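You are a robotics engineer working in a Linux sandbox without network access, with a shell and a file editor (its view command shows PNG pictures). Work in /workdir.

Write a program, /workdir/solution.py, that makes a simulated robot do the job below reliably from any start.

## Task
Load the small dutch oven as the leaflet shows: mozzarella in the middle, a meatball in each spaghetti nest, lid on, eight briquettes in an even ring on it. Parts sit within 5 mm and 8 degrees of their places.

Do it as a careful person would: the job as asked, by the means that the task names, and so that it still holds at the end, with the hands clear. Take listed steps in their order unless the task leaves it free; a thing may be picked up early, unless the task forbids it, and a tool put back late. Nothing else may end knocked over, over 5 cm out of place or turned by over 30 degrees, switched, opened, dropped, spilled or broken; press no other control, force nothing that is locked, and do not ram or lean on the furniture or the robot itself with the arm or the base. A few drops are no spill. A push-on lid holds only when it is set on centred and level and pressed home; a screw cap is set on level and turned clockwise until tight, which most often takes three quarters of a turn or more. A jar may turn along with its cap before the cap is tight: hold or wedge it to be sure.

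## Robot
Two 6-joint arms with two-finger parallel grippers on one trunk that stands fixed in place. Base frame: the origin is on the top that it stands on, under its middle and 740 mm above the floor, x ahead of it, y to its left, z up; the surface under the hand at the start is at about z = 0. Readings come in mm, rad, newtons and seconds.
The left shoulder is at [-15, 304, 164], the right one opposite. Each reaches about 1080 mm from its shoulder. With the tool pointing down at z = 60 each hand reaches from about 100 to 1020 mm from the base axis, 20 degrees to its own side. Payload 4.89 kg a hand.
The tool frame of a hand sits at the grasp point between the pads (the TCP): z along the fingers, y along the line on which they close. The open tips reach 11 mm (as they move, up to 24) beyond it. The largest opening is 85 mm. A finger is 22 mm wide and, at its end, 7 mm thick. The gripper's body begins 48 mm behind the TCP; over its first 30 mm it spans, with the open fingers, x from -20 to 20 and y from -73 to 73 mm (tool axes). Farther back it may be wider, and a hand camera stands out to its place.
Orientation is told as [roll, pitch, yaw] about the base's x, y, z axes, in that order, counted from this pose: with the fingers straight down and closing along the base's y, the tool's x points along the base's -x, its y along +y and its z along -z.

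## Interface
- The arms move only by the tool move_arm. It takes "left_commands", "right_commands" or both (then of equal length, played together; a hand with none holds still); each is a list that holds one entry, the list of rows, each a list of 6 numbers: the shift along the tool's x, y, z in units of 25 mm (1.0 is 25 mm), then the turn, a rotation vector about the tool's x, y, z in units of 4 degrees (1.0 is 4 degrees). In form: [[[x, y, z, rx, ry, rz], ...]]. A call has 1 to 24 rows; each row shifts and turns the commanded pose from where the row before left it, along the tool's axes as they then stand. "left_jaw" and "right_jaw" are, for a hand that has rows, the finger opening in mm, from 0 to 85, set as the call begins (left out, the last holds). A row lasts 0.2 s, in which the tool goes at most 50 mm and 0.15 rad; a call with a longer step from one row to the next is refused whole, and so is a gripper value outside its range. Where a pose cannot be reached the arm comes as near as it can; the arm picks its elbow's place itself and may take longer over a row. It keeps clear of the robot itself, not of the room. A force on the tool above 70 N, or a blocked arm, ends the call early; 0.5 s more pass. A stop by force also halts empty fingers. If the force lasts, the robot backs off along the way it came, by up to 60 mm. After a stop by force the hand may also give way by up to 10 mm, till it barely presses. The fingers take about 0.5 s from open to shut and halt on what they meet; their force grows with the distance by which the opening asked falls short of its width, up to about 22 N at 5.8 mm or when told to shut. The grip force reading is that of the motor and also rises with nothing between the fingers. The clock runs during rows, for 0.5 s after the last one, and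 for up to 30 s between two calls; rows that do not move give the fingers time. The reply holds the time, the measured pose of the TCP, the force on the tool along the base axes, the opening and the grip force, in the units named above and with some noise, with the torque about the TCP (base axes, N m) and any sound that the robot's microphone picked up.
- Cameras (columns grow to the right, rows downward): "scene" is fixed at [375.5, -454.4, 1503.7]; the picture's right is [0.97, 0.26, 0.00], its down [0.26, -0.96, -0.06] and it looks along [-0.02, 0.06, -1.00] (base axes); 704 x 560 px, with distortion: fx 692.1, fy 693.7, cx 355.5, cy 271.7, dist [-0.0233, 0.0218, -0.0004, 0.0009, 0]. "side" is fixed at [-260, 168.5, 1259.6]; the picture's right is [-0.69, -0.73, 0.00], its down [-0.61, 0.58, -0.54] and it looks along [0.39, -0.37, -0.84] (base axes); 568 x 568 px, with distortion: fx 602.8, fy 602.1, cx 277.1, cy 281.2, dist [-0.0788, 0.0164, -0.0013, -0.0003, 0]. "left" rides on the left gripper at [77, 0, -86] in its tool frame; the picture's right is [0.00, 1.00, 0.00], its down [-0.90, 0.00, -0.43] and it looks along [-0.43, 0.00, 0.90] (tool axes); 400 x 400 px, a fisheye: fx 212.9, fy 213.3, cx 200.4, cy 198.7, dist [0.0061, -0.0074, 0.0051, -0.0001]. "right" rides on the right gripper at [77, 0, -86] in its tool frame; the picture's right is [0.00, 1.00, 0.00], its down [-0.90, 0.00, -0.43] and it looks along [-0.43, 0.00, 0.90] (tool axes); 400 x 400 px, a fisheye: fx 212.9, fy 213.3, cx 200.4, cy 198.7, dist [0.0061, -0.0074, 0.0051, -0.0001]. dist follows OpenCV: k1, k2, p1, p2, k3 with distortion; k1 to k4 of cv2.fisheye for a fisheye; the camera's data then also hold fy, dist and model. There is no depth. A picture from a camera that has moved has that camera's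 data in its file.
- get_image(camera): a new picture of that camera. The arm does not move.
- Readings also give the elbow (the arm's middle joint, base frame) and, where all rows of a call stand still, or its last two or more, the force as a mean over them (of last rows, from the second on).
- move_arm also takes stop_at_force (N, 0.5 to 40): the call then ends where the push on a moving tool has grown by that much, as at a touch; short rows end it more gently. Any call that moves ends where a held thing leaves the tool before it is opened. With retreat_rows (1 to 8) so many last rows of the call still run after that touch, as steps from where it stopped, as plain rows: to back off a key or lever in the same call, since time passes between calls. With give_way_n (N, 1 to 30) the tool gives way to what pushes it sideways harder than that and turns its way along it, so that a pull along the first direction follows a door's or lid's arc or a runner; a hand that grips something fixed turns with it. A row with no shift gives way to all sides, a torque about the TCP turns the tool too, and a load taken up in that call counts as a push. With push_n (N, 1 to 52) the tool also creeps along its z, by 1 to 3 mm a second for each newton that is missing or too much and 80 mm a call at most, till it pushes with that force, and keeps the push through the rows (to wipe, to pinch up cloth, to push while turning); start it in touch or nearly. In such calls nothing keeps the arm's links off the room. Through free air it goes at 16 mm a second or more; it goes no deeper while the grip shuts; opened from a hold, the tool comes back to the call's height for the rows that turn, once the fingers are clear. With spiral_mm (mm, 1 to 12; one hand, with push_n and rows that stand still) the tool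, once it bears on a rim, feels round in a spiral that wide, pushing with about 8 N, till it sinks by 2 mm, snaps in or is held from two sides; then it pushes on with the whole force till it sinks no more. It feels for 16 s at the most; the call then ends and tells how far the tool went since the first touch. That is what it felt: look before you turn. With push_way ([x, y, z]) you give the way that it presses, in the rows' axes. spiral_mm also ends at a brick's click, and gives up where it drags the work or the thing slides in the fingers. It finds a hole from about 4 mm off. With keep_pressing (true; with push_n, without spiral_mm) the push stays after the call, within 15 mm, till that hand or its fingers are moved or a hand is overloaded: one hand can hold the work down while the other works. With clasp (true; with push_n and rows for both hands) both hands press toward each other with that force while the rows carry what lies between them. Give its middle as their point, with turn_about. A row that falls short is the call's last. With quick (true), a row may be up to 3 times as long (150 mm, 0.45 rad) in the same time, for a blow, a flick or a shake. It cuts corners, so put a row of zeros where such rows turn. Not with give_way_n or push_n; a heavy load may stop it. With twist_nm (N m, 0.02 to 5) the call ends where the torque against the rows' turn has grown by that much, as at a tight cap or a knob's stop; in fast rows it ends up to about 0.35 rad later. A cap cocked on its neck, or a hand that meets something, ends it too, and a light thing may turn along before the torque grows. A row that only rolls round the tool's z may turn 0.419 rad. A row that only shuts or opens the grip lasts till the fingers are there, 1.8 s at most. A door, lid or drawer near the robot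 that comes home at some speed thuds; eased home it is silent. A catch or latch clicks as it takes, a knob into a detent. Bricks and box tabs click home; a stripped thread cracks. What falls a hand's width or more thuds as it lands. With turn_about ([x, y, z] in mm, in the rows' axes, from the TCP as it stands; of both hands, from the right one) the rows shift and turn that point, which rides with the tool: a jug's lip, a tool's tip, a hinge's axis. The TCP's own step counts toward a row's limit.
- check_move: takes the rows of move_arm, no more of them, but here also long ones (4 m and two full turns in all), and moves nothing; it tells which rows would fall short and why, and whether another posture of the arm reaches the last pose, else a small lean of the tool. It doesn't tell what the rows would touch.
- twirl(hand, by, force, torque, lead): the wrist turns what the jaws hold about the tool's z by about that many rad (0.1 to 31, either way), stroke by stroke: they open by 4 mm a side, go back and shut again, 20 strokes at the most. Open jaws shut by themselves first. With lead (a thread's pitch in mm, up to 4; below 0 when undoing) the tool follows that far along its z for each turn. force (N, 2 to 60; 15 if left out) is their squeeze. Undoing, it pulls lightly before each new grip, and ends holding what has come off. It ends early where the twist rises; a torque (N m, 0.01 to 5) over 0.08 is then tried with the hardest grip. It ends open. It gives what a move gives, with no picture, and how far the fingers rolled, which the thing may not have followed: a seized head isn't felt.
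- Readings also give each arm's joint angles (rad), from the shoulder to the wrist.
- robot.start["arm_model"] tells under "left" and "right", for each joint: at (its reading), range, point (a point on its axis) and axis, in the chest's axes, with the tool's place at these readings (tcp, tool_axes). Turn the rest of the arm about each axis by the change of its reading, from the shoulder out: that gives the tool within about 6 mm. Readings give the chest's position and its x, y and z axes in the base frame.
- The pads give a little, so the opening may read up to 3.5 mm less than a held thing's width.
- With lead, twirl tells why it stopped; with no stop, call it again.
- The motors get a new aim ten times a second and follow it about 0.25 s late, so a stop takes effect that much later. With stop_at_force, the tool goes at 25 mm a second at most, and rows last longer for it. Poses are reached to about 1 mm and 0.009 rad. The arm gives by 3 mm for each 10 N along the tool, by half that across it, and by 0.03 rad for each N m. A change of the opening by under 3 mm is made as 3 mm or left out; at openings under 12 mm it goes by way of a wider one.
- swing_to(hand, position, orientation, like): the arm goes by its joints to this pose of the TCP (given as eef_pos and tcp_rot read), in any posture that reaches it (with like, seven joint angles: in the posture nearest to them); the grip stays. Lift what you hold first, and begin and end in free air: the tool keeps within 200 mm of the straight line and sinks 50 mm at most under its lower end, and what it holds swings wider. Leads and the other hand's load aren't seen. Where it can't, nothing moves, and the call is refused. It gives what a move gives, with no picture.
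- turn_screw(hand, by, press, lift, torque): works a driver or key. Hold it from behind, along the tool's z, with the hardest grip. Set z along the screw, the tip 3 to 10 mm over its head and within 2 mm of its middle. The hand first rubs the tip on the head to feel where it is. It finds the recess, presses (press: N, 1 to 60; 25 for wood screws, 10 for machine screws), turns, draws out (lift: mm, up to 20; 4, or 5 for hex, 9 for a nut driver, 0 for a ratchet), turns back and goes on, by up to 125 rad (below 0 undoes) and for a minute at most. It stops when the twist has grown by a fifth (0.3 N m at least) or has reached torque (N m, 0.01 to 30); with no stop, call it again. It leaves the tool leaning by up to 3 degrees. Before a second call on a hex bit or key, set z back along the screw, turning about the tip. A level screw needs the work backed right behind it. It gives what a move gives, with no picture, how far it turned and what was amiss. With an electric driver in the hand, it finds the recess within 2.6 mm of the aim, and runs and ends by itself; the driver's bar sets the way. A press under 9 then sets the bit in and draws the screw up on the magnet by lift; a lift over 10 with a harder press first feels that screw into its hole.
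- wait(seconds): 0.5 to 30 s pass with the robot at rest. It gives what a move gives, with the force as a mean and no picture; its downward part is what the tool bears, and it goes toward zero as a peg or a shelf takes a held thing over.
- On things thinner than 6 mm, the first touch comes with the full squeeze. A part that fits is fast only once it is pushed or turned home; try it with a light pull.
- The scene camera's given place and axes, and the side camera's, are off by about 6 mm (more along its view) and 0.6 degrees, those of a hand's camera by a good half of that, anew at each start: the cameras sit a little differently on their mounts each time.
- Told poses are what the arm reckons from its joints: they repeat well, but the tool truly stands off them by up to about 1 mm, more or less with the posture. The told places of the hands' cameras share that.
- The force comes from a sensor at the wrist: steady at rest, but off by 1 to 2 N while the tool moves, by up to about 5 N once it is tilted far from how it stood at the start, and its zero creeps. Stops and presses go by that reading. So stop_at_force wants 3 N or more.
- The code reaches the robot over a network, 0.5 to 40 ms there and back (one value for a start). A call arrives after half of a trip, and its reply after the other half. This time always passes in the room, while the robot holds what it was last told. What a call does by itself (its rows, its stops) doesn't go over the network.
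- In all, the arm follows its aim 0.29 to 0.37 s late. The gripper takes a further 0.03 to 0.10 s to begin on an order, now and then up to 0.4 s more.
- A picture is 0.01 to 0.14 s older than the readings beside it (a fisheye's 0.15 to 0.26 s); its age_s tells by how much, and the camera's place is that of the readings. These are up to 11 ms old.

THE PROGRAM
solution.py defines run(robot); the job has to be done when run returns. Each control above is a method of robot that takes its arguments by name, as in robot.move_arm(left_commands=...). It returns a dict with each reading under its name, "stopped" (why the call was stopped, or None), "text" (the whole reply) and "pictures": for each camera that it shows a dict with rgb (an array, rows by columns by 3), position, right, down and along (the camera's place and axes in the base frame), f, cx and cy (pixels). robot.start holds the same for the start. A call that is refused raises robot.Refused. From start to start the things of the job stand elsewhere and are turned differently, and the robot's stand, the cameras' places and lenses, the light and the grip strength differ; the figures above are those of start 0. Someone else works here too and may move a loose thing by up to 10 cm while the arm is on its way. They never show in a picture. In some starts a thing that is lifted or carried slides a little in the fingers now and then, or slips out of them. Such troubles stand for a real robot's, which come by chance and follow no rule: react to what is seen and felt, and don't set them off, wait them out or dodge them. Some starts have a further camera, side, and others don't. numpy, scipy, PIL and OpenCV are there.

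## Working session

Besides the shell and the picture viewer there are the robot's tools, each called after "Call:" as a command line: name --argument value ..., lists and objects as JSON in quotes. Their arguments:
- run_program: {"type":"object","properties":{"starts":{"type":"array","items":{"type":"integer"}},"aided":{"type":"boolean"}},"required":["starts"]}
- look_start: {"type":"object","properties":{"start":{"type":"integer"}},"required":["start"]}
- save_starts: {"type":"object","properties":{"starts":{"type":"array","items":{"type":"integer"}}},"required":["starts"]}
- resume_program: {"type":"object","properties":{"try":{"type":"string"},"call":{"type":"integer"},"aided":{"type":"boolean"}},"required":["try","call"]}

Start 0 reads:
time_s: 0.0
left_eef_pos: [557.9, -58.0, 319.4]
left_tcp_rot: [0.002, 0.0, 0.002]
left_contact_force: [0.0, 0.0, 0.0]
left_torque: [0.0, 0.0, 0.0]
left_gripper_width: 85.1
left_grasp_force: 0.0
left_joint angles: [0.571, 0.452, 0.0, 1.079, 1.531, 1.571, 0.571]
left_elbow: [213.0, 314.2, 546.1]
right_eef_pos: [378.9, -567.2, 300.9]
right_tcp_rot: [-0.002, -0.002, 0.0]
right_contact_force: [0.0, 0.0, 0.0]
right_torque: [0.0, 0.0, 0.0]
right_gripper_width: 85.1
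right_grasp_force: 0.2
right_joint angles: [-0.824, -0.407, 0.0, 2.007, 1.602, 1.571, -0.824]
right_elbow: [-49.1, -292.0, 555.1]
chest position: [0.0, -0.1, 163.9]
chest axes: [[1.0, 0.0004, 0.0], [-0.0004, 1.0, 0.0], [0.0, 0.0, 1.0]]
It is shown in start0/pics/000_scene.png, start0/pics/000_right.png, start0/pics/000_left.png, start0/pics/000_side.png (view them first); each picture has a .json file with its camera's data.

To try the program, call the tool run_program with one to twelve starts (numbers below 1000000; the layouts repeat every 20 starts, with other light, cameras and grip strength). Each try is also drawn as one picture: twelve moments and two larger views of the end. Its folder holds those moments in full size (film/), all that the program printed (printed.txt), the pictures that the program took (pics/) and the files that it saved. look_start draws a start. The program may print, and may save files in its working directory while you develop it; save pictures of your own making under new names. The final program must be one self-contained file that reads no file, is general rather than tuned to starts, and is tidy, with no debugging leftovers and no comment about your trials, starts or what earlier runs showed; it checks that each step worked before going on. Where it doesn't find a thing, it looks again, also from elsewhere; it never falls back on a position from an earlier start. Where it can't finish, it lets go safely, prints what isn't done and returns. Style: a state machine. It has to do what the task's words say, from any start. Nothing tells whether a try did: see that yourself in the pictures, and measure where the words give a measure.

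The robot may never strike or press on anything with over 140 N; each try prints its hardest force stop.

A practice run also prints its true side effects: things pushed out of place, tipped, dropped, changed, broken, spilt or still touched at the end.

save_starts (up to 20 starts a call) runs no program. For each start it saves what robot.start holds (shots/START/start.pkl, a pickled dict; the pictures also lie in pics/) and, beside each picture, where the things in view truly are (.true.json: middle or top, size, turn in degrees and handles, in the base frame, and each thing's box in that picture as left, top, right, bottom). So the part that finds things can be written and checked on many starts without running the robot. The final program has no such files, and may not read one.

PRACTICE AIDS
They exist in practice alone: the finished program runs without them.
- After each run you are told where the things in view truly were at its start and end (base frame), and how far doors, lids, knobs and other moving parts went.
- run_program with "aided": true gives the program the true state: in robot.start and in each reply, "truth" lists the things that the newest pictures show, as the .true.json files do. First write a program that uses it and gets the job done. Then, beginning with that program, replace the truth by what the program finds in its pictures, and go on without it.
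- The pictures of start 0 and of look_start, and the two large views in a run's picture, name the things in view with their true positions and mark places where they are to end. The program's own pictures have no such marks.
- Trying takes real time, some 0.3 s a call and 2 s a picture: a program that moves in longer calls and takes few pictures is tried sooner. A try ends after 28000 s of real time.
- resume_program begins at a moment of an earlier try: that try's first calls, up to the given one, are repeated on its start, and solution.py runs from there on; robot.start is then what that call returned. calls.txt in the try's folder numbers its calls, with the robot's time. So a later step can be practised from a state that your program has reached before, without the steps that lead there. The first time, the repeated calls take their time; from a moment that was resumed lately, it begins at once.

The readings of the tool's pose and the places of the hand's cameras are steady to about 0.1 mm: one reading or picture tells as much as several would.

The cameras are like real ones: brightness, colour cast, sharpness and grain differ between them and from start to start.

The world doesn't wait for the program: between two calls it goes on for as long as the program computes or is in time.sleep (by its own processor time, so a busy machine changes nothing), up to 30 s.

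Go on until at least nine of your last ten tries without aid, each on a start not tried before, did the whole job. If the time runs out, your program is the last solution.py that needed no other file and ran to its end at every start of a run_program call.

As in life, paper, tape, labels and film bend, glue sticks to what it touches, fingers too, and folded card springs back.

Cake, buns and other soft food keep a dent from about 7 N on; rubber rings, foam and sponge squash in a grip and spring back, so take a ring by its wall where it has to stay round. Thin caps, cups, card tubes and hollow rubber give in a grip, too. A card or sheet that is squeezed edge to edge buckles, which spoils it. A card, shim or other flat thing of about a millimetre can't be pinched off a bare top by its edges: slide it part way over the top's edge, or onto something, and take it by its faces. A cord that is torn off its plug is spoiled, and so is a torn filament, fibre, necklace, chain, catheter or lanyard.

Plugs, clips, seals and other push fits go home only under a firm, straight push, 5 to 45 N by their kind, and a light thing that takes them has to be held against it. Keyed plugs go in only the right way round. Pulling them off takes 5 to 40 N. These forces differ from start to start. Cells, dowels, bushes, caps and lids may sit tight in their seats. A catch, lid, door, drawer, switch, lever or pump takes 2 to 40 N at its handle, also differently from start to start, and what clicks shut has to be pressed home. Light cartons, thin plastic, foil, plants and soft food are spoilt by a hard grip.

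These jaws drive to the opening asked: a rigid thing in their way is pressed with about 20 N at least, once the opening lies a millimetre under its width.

```bash
cd /workdir; ls -laR . | head -60; cat start0/pics/*.json; nproc; free -g; python3 --version
```

```text
.:
total 16
drwxr-xr-x  4 agent agent 4096 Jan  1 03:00 .
drwxr-xr-x 22 root  root  4096 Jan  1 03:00 ..
drwxr-xr-x  2 agent agent 4096 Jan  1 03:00 pics
drwxr-xr-x  3 agent agent 4096 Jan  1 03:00 start0

./pics:
total 8
drwxr-xr-x 2 agent agent 4096 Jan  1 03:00 .
drwxr-xr-x 4 agent agent 4096 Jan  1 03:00 ..

./start0:
total 12
drwxr-xr-x 3 agent agent 4096 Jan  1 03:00 .
drwxr-xr-x 4 agent agent 4096 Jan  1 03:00 ..
drwxr-xr-x 2 agent agent 4096 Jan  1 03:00 pics

./start0/pics:
total 1540
drwxr-xr-x 2 agent agent   4096 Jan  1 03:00 .
drwxr-xr-x 3 agent agent   4096 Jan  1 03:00 ..
-rw-r--r-- 1 agent agent    266 Jan  1  1970 000_left.json
-rw-r--r-- 1 agent agent 217236 Jan  1  1970 000_left.png
-rw-r--r-- 1 agent agent    269 Jan  1  1970 000_right.json
-rw-r--r-- 1 agent agent 249481 Jan  1  1970 000_right.png
-rw-r--r-- 1 agent agent    274 Jan  1  1970 000_scene.json
-rw-r--r-- 1 agent agent 603499 Jan  1  1970 000_scene.png
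-rw-r--r-- 1 agent agent    276 Jan  1  1970 000_side.json
-rw-r--r-- 1 agent agent 473451 Jan  1  1970 000_side.png
{"position": [481.3, -58.5, 405.1], "right": [-0.0007, 1.0, 0.0012], "down": [0.9026, 0.0, 0.4305], "along": [0.4305, 0.0013, -0.9026], "f": 212.9, "cx": 200.4, "cy": 198.7, "fy": 213.3, "dist": [0.0061, -0.0074, 0.0051, -0.0001], "model": "fisheye", "age_s": 0.157}{"position": [301.5, -566.8, 386.2], "right": [0.0004, 1.0, -0.002], "down": [0.9021, 0.0004, 0.4316], "along": [0.4316, -0.002, -0.9021], "f": 212.9, "cx": 200.4, "cy": 198.7, "fy": 213.3, "dist": [0.0061, -0.0074, 0.0051, -0.0001], "model": "fisheye", "age_s": 0.193}{"position": [375.5, -454.4, 1503.7], "right": [0.9667, 0.256, 0.0], "down": [0.2555, -0.9649, -0.0614], "along": [-0.0157, 0.0594, -0.9981], "f": 692.1, "cx": 355.5, "cy": 271.7, "fy": 693.7, "dist": [-0.0233, 0.0218, -0.0004, 0.0009, 0], "model": "radial", "age_s": 0.093}{"position": [-260.0, 168.5, 1259.6], "right": [-0.688, -0.7257, 0.0], "down": [-0.611, 0.5793, -0.5396], "along": [0.3916, -0.3712, -0.8419], "f": 602.8, "cx": 277.1, "cy": 281.2, "fy": 602.1, "dist": [-0.0788, 0.0164, -0.0013, -0.0003, 0], "model": "radial", "age_s": 0.123}2
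               total        used        free      shared  buff/cache   available
Mem:               3           0           3           0           0           3
Swap:              0           0           0
Python 3.13.15
```

View /workdir/start0/pics/000_scene.png

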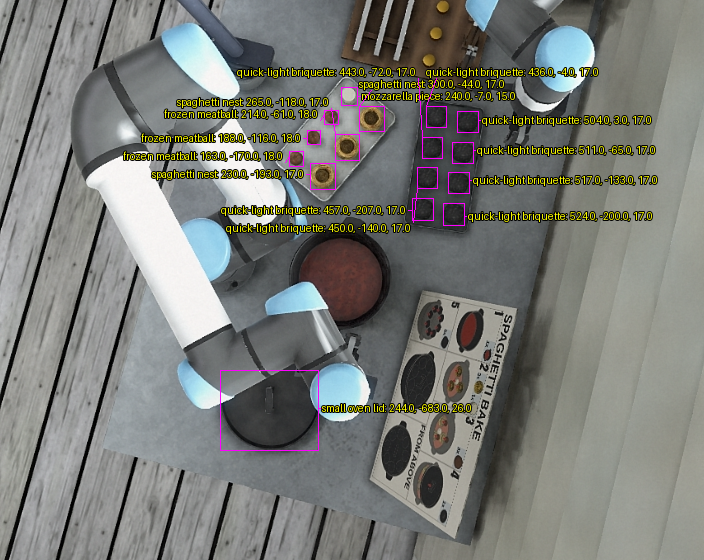

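View /workdir/start0/pics/000_side.png

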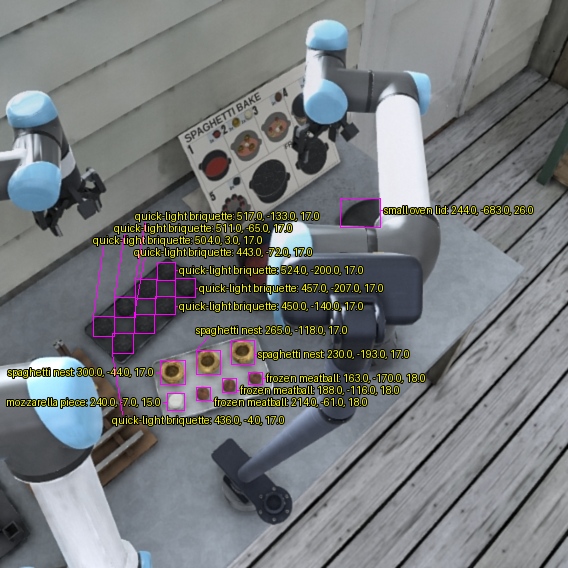

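View /workdir/start0/pics/000_left.png

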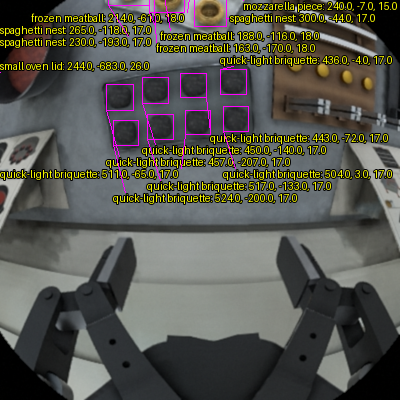

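View /workdir/start0/pics/000_right.png

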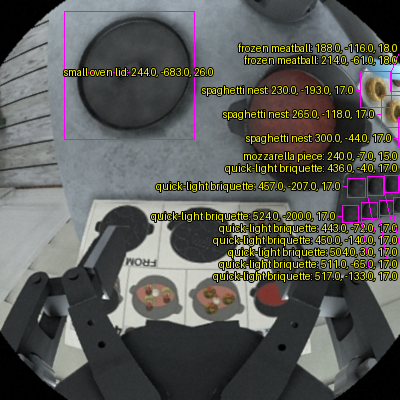

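Call:
save_starts --starts '[0,1,2,3,4,5,6,7,8,9,10,11,12,13,14,15,16,17,18,19]'

```text
shots/0: start.pkl, pics/000_scene.true.json, pics/000_right.true.json, pics/000_left.true.json, pics/000_side.true.json
shots/1: start.pkl, pics/000_scene.true.json, pics/000_right.true.json, pics/000_left.true.json, pics/000_side.true.json
shots/2: start.pkl, pics/000_scene.true.json, pics/000_right.true.json, pics/000_left.true.json, pics/000_side.true.json
shots/3: start.pkl, pics/000_scene.true.json, pics/000_right.true.json, pics/000_left.true.json, pics/000_side.true.json
shots/4: start.pkl, pics/000_scene.true.json, pics/000_right.true.json, pics/000_left.true.json, pics/000_side.true.json
shots/5: start.pkl, pics/000_scene.true.json, pics/000_right.true.json, pics/000_left.true.json, pics/000_side.true.json
shots/6: start.pkl, pics/000_scene.true.json, pics/000_right.true.json, pics/000_left.true.json, pics/000_side.true.json
shots/7: start.pkl, pics/000_scene.true.json, pics/000_right.true.json, pics/000_left.true.json, pics/000_side.true.json
shots/8: start.pkl, pics/000_scene.true.json, pics/000_right.true.json, pics/000_left.true.json, pics/000_side.true.json
shots/9: start.pkl, pics/000_scene.true.json, pics/000_right.true.json, pics/000_left.true.json, pics/000_side.true.json
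shots/10: start.pkl, pics/000_scene.true.json, pics/000_right.true.json, pics/000_left.true.json, pics/000_side.true.json
shots/11: start.pkl, pics/000_scene.true.json, pics/000_right.true.json, pics/000_left.true.json, pics/000_side.true.json
shots/12: start.pkl, pics/000_scene.true.json, pics/000_right.true.json, pics/000_left.true.json, pics/000_side.true.json
shots/13: start.pkl, pics/000_scene.true.json, pics/000_right.true.json, pics/000_left.true.json, pics/000_side.true.json
shots/14: start.pkl, pics/000_scene.true.json, pics/000_right.true.json, pics/000_left.true.json, pics/000_side.true.json
shots/15: start.pkl, pics/000_scene.true.json, pics/000_right.true.json, pics/000_left.true.json, pics/000_side.true.json
shots/16: start.pkl, pics/000_scene.true.json, pics/000_right.true.json, pics/000_left.true.json, pics/000_side.true.json
shots/17: start.pkl, pics/000_scene.true.json, pics/000_right.true.json, pics/000_left.true.json, pics/000_side.true.json
shots/18: start.pkl, pics/000_scene.true.json, pics/000_right.true.json, pics/000_left.true.json, pics/000_side.true.json
shots/19: start.pkl, pics/000_scene.true.json, pics/000_right.true.json, pics/000_left.true.json, pics/000_side.true.json
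```

```bash
cd /workdir; ls shots/0 shots/0/pics; cat shots/0/pics/000_scene.true.json; echo; python3 -c "
import pickle
d=pickle.load(open('shots/0/start.pkl','rb'))
for k,v in d.items():
    if k=='pictures':
        for c,p in v.items(): print(c,{a:(b if a!='rgb' else b.shape) for a,b in p.items()})
    else: print(k,':',v)
"; pip list 2>/dev/null
```

```text
shots/0:
pics
start.pkl

shots/0/pics:
000_left.json
000_left.png
000_left.true.json
000_right.json
000_right.png
000_right.true.json
000_scene.json
000_scene.png
000_scene.true.json
000_side.json
000_side.png
000_side.true.json
{"time_s": 0.0, "things": [{"name": "small oven lid", "centre": [244.0, -683.0, 26.0], "size": [214.0, 214.0, 51.0], "yaw": 104.0, "tilt": 0, "foot_top_z": [0.0, 51.0], "handles": [[244.0, -683.0, 45.0]], "box": [220, 370, 318, 450]}, {"name": "mozzarella piece", "centre": [240.0, -7.0, 15.0], "size": [36.0, 36.0, 22.0], "yaw": 65.0, "tilt": 0, "foot_top_z": [4.0, 26.0], "box": [341, 87, 357, 105]}, {"name": "spaghetti nest", "centre": [300.0, -44.0, 17.0], "size": [54.0, 54.0, 26.0], "yaw": -115.0, "tilt": 0, "foot_top_z": [4.0, 30.0], "box": [359, 106, 384, 131]}, {"name": "frozen meatball", "centre": [214.0, -61.0, 18.0], "size": [28.0, 30.0, 27.0], "yaw": -115.0, "tilt": 0, "foot_top_z": [4.0, 31.0], "box": [324, 110, 338, 124]}, {"name": "spaghetti nest", "centre": [265.0, -118.0, 17.0], "size": [54.0, 54.0, 26.0], "yaw": -45.0, "tilt": 0, "foot_top_z": [4.0, 30.0], "box": [335, 134, 359, 160]}, {"name": "frozen meatball", "centre": [188.0, -116.0, 18.0], "size": [28.0, 30.0, 27.0], "yaw": -15.0, "tilt": 0, "foot_top_z": [4.0, 31.0], "box": [307, 130, 320, 144]}, {"name": "spaghetti nest", "centre": [230.0, -193.0, 17.0], "size": [54.0, 54.0, 26.0], "yaw": 25.0, "tilt": 0, "foot_top_z":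 [4.0, 30.0], "box": [310, 163, 335, 189]}, {"name": "frozen meatball", "centre": [163.0, -170.0, 18.0], "size": [28.0, 30.0, 27.0], "yaw": 85.0, "tilt": 0, "foot_top_z": [4.0, 31.0], "box": [289, 151, 303, 166]}, {"name": "quick-light briquette", "centre": [436.0, -4.0, 17.0], "size": [41.0, 41.0, 26.0], "yaw": -83.0, "tilt": 0, "foot_top_z": [4.0, 30.0], "box": [426, 106, 446, 127]}, {"name": "quick-light briquette", "centre": [443.0, -72.0, 17.0], "size": [41.0, 41.0, 26.0], "yaw": -79.0, "tilt": 0, "foot_top_z": [4.0, 30.0], "box": [422, 137, 442, 158]}, {"name": "quick-light briquette", "centre": [450.0, -140.0, 17.0], "size": [41.0, 41.0, 26.0], "yaw": -86.0, "tilt": 0, "foot_top_z": [4.0, 30.0], "box": [417, 167, 437, 188]}, {"name": "quick-light briquette", "centre": [457.0, -207.0, 17.0], "size": [41.0, 41.0, 26.0], "yaw": -89.0, "tilt": 0, "foot_top_z": [4.0, 30.0], "box": [412, 198, 433, 220]}, {"name": "quick-light briquette", "centre": [504.0, 3.0, 17.0], "size": [41.0, 41.0, 26.0], "yaw": -91.0, "tilt": 0, "foot_top_z": [4.0, 30.0], "box": [457, 111, 478, 132]}, {"name": "quick-light briquette", "centre": [511.0, -65.0, 17.0], "size": [41.0, 41.0, 26.0], "yaw": -90.0, "tilt": 0, "foot_top_z": [4.0, 30.0], "box": [452, 142, 473, 163]}, {"name": "quick-light briquette", "centre": [517.0, -133.0, 17.0], "size": [41.0, 41.0, 26.0], "yaw": -85.0, "tilt": 0, "foot_top_z": [4.0, 30.0], "box": [448, 172, 469, 193]}, {"name": "quick-light briquette", "centre": [524.0, -200.0, 17.0], "size": [41.0, 41.0, 26.0], "yaw": -91.0, "tilt": 0, "foot_top_z": [4.0, 30.0], "box": [443, 203, 464, 225]}]}
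stopped : None
text : time_s: 0.0
left_eef_pos: [557.9, -58.0, 319.4]
left_tcp_rot: [0.002, 0.0, 0.002]
left_contact_force: [0.0, 0.0, 0.0]
left_torque: [0.0, 0.0, 0.0]
left_gripper_width: 85.1
left_grasp_force: 0.0
left_joint angles: [0.571, 0.452, 0.0, 1.079, 1.531, 1.571, 0.571]
left_elbow: [213.0, 314.2, 546.1]
right_eef_pos: [378.9, -567.2, 300.9]
right_tcp_rot: [-0.002, -0.002, 0.0]
right_contact_force: [0.0, 0.0, 0.0]
right_torque: [0.0, 0.0, 0.0]
right_gripper_width: 85.1
right_grasp_force: 0.2
right_joint angles: [-0.824, -0.407, 0.0, 2.007, 1.602, 1.571, -0.824]
right_elbow: [-49.1, -292.0, 555.1]
chest position: [0.0, -0.1, 163.9]
chest axes: [[1.0, 0.0004, 0.0], [-0.0004, 1.0, 0.0], [0.0, 0.0, 1.0]]
time_s : 0.0
left_eef_pos : [557.9, -58.0, 319.4]
left_tcp_rot : [0.002, 0.0, 0.002]
left_contact_force : [0.0, 0.0, 0.0]
left_torque : [0.0, 0.0, 0.0]
left_gripper_width : 85.1
left_grasp_force : 0.0
left_joint angles : [0.571, 0.452, 0.0, 1.079, 1.531, 1.571, 0.571]
left_elbow : [213.0, 314.2, 546.1]
right_eef_pos : [378.9, -567.2, 300.9]
right_tcp_rot : [-0.002, -0.002, 0.0]
right_contact_force : [0.0, 0.0, 0.0]
right_torque : [0.0, 0.0, 0.0]
right_gripper_width : 85.1
right_grasp_force : 0.2
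right_joint angles : [-0.824, -0.407, 0.0, 2.007, 1.602, 1.571, -0.824]
right_elbow : [-49.1, -292.0, 555.1]
chest position : [0.0, -0.1, 163.9]
chest axes : [[1.0, 0.0004, 0.0], [-0.0004, 1.0, 0.0], [0.0, 0.0, 1.0]]
scene {'position': array([ 375.5, -454.4, 1503.7]), 'right': array([0.9667, 0.256 , 0.    ]), 'down': array([ 0.2555, -0.9649, -0.0614]), 'along': array([-0.0157,  0.0594, -0.9981]), 'f': 692.1, 'cx': 355.5, 'cy': 271.7, 'fy': 693.7, 'dist': array([-0.0233,  0.0218, -0.0004,  0.0009,  0.    ]), 'model': 'radial', 'age_s': 0.093, 'rgb': (560, 704, 3)}
right {'position': array([ 301.5, -566.8,  386.2]), 'right': array([ 4.e-04,  1.e+00, -2.e-03]), 'down': array([9.021e-01, 4.000e-04, 4.316e-01]), 'along': array([ 0.4316, -0.002 , -0.9021]), 'f': 212.9, 'cx': 200.4, 'cy': 198.7, 'fy': 213.3, 'dist': array([ 0.0061, -0.0074,  0.0051, -0.0001]), 'model': 'fisheye', 'age_s': 0.193, 'rgb': (400, 400, 3)}
left {'position': array([481.3, -58.5, 405.1]), 'right': array([-7.0e-04,  1.0e+00,  1.2e-03]), 'down': array([0.9026, 0.    , 0.4305]), 'along': array([ 0.4305,  0.0013, -0.9026]), 'f': 212.9, 'cx': 200.4, 'cy': 198.7, 'fy': 213.3, 'dist': array([ 0.0061, -0.0074,  0.0051, -0.0001]), 'model': 'fisheye', 'age_s': 0.157, 'rgb': (400, 400, 3)}
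side {'position': array([-260. ,  168.5, 1259.6]), 'right': array([-0.688 , -0.7257,  0.    ]), 'down': array([-0.611 ,  0.5793, -0.5396]), 'along': array([ 0.3916, -0.3712, -0.8419]), 'f': 602.8, 'cx': 277.1, 'cy': 281.2, 'fy': 602.1, 'dist': array([-0.0788,  0.0164, -0.0013, -0.0003,  0.    ]), 'model': 'radial', 'age_s': 0.123, 'rgb': (568, 568, 3)}
arm_model : {'left': {'at': [0.57002, 0.45256, 0.0, 1.07949, 1.53118, 1.57149, 0.5709], 'range': [[-2.96706, 2.96706], [-1.65806, 1.95477], [0.0, 0.0], [0.03491, 2.86234], [-1.15192, 4.76475], [-2.96706, 2.96706], [-3.05433, 3.05433]], 'point': [[60.0, 420.0, 0.0], [-14.5, 303.8, 0.0], [-14.5, 303.8, 0.0], [212.7, 313.8, 382.3], [542.4, 102.4, 397.5], [473.9, -4.5, 397.5], [558.0, -58.4, 297.4]], 'axis': [[0.0, 0.0, -1.0], [0.5397, 0.8419, 0.0], [0.0, 0.0, 0.0], [0.5397, 0.8419, 0.0], [-0.5397, -0.8419, 0.0], [0.8419, -0.5397, -0.0007], [0.0002, -0.001, 1.0]], 'slides': [False, False, False, False, False, False, False], 'tcp': [558.0, -58.2, 155.4], 'tool_axes': [[-1.0, -0.0009, 0.0002], [-0.0009, 1.0, 0.001], [-0.0002, 0.001, -1.0]]}, 'right': {'at': [-0.8238, -0.40579, 0.0, 2.00678, 1.60308, 1.57132, -0.82345], 'range': [[-2.96706, 2.96706], [-1.65806, 1.95477], [0.0, 0.0], [0.03491, 2.86234], [-1.15192, 4.76475], [-2.96706, 2.96706], [-3.05433, 3.05433]], 'point': [[60.0, -420.0, 0.0], [161.3, -326.2, 0.0], [161.3, -326.2, 0.0], [-48.9, -292.1, 390.5], [217.3, -579.6, 378.7], [310.5, -493.3, 378.7], [378.6, -566.9, 278.9]], 'axis': [[0.0, 0.0, 1.0], [0.7338, 0.6794, 0.0], [0.0, 0.0, 0.0], [0.7338, 0.6794, 0.0], [-0.7338, -0.6794, 0.0], [-0.6794, 0.7338, -0.0022], [0.0011, -0.002, -1.0]], 'slides': [False, False, False, False, False, False, False], 'tcp': [378.7, -567.2, 136.9], 'tool_axes': [[-1.0, 0.0004, -0.0011], [0.0004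, 1.0, -0.002], [0.0011, -0.002, -1.0]]}}
```

```bash
cd /workdir; python3 -c "
import sys,cv2,numpy as np, scipy; print(cv2.__version__, np.__version__, scipy.__version__)
import pickle
ims=[]
for s in range(20):
    d=pickle.load(open(f'shots/{s}/start.pkl','rb'))
    im=d['pictures']['scene']['rgb']
    print(s, im.shape, list(d['pictures']), d['pictures']['scene']['position'], d['left_eef_pos'], d['right_eef_pos'], d['right_tcp_rot'],d['chest position'], d['pictures']['left']['rgb'].shape)
    im=cv2.resize(im,(704,560)).copy(); cv2.putText(im,str(s),(10,30),0,1,(255,255,0),2); ims.append(im)
for k in range(4):
    L=ims[k*6:k*6+6]
    while len(L)<6: L.append(np.zeros_like(ims[0]))
    cv2.imwrite(f'pics/sheet{k}.png',np.vstack([np.hstack(L[:3]),np.hstack(L[3:])])[:,:,::-1])
"; python3 -c "import torch" ; python3 -c "import sklearn"; python3 -c "import matplotlib"; python3 -c "import numba"; which gcc g++ cc
```

```text
4.12.0 2.3.5 1.16.1
0 (560, 704, 3) ['scene', 'right', 'left', 'side'] [ 375.5 -454.4 1503.7] [557.9, -58.0, 319.4] [378.9, -567.2, 300.9] [-0.002, -0.002, 0.0] [0.0, -0.1, 163.9] (400, 400, 3)
1 (560, 704, 3) ['scene', 'right', 'left', 'side'] [  49.5 -421.6 1120.6] [548.8, 119.8, 326.6] [486.3, -349.9, 363.3] [0.0, 0.0, 0.0] [-0.1, 0.0, 163.9] (400, 400, 3)
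2 (560, 704, 3) ['scene', 'right', 'left', 'side'] [ 559.6 -529.8 1489.2] [472.4, -47.6, 299.2] [497.9, -568.1, 324.6] [0.0, -0.002, 0.001] [0.2, -0.1, 163.9] (400, 400, 3)
3 (560, 704, 3) ['scene', 'right', 'left', 'side'] [ 482.4 -376.8 1127.3] [380.8, -76.5, 354.4] [443.2, -491.5, 318.2] [-0.004, 0.0, -0.002] [-0.1, -0.0, 163.9] (400, 400, 3)
4 (560, 704, 3) ['scene', 'right', 'left', 'side'] [ 202.  -157.2 1269. ] [626.9, 453.2, 287.2] [545.1, -133.8, 309.9] [-0.002, 0.002, 0.0] [-0.1, 0.0, 164.0] (400, 400, 3)
5 (560, 704, 3) ['scene', 'right', 'left', 'side'] [ 373.5  463.3 1172.3] [523.2, 577.8, 384.7] [472.4, 44.9, 293.6] [0.0, 0.0, 0.002] [-0.0, 0.1, 163.9] (400, 400, 3)
6 (560, 704, 3) ['scene', 'right', 'left', 'side'] [ 170.3 -381.7 1180.3] [473.7, -30.6, 296.2] [408.7, -481.7, 355.9] [0.002, 0.0, 0.0] [0.1, -0.0, 164.0] (400, 400, 3)
7 (560, 704, 3) ['scene', 'right', 'left', 'side'] [-241.8 -173.9 1408.8] [560.7, 19.7, 363.5] [549.2, -542.7, 386.7] [0.0, -0.002, 0.0] [-0.1, 0.0, 163.9] (400, 400, 3)
8 (560, 704, 3) ['scene', 'right', 'left', 'side'] [ 355.8 -651.9 1196.1] [561.2, -2.2, 359.7] [481.8, -619.1, 348.2] [-0.002, -0.002, 0.0] [0.2, 0.1, 164.0] (400, 400, 3)
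9 (560, 704, 3) ['scene', 'right', 'left', 'side'] [  -4.6 -169.1 1164.1] [467.2, 84.7, 360.6] [495.8, -411.0, 349.7] [-0.002, 0.0, 0.002] [0.1, -0.1, 164.0] (400, 400, 3)
10 (560, 704, 3) ['scene', 'right', 'left', 'side'] [ 318.7    7.1 1191.8] [414.9, 475.9, 376.8] [474.3, 20.5, 284.9] [0.0, 0.0, 0.002] [0.2, -0.2, 164.0] (400, 400, 3)
11 (560, 704, 3) ['scene', 'right', 'left', 'side'] [ 342.6 -615.8 1502.7] [473.3, -35.8, 385.1] [457.7, -552.7, 286.8] [0.0, -0.002, 0.0] [-0.0, -0.0, 163.9] (400, 400, 3)
12 (560, 704, 3) ['scene', 'right', 'left', 'side'] [ 417.8 -303.3 1128.7] [387.8, -25.0, 349.9] [511.1, -607.4, 344.2] [-0.002, -0.002, 0.0] [-0.1, -0.1, 164.1] (400, 400, 3)
13 (560, 704, 3) ['scene', 'right', 'left', 'side'] [  16.1  -70.1 1243.9] [619.9, 466.6, 337.7] [550.7, -107.4, 316.5] [0.0, 0.0, 0.0] [0.0, 0.2, 163.9] (400, 400, 3)
14 (560, 704, 3) ['scene', 'right', 'left', 'side'] [ 484.6 -351.8 1135.4] [386.4, -42.3, 327.2] [337.9, -493.8, 341.3] [-0.002, -0.002, 0.002] [-0.0, -0.1, 163.9] (400, 400, 3)
15 (560, 704, 3) ['scene', 'right', 'left', 'side'] [ 354.3  400.2 1105.6] [495.1, 491.6, 305.4] [387.6, 24.6, 341.4] [0.0, 0.0, 0.0] [-0.1, -0.1, 164.0] (400, 400, 3)
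16 (560, 704, 3) ['scene', 'right', 'left', 'side'] [ -21.9   20.7 1122.5] [462.2, 107.5, 365.0] [510.6, -233.2, 370.8] [0.002, 0.0, 0.0] [-0.0, -0.0, 164.2] (400, 400, 3)
17 (560, 704, 3) ['scene', 'right', 'left', 'side'] [ 548.8 -268.2 1082.7] [387.0, -26.8, 379.2] [447.1, -479.2, 325.1] [0.0, 0.0, 0.0] [-0.0, -0.2, 164.1] (400, 400, 3)
18 (560, 704, 3) ['scene', 'right', 'left', 'side'] [  52.6   53.7 1125. ] [537.0, 290.3, 376.7] [556.2, -73.8, 355.1] [0.0, 0.0, 0.0] [0.1, 0.0, 164.0] (400, 400, 3)
19 (560, 704, 3) ['scene', 'right', 'left', 'side'] [ 290.8    3.  1180.4] [575.6, 304.1, 293.7] [555.1, -82.0, 367.7] [0.0, 0.0, 0.0] [0.1, 0.1, 164.0] (400, 400, 3)Traceback (most recent call last):
  File "<string>", line 1, in <module>
    import torch
ModuleNotFoundError: No module named 'torch'
Traceback (most recent call last):
  File "<string>", line 1, in <module>
    import sklearn
ModuleNotFoundError: No module named 'sklearn'
Traceback (most recent call last):
  File "<string>", line 1, in <module>
    import matplotlib
ModuleNotFoundError: No module named 'matplotlib'
Traceback (most recent call last):
  File "<string>", line 1, in <module>
    import numba
ModuleNotFoundError: No module named 'numba'
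which: no gcc in (/usr/local/sbin:/usr/local/bin:/usr/sbin:/usr/bin:/sbin:/bin)
which: no g++ in (/usr/local/sbin:/usr/local/bin:/usr/sbin:/usr/bin:/sbin:/bin)
which: no cc in (/usr/local/sbin:/usr/local/bin:/usr/sbin:/usr/bin:/sbin:/bin)
```

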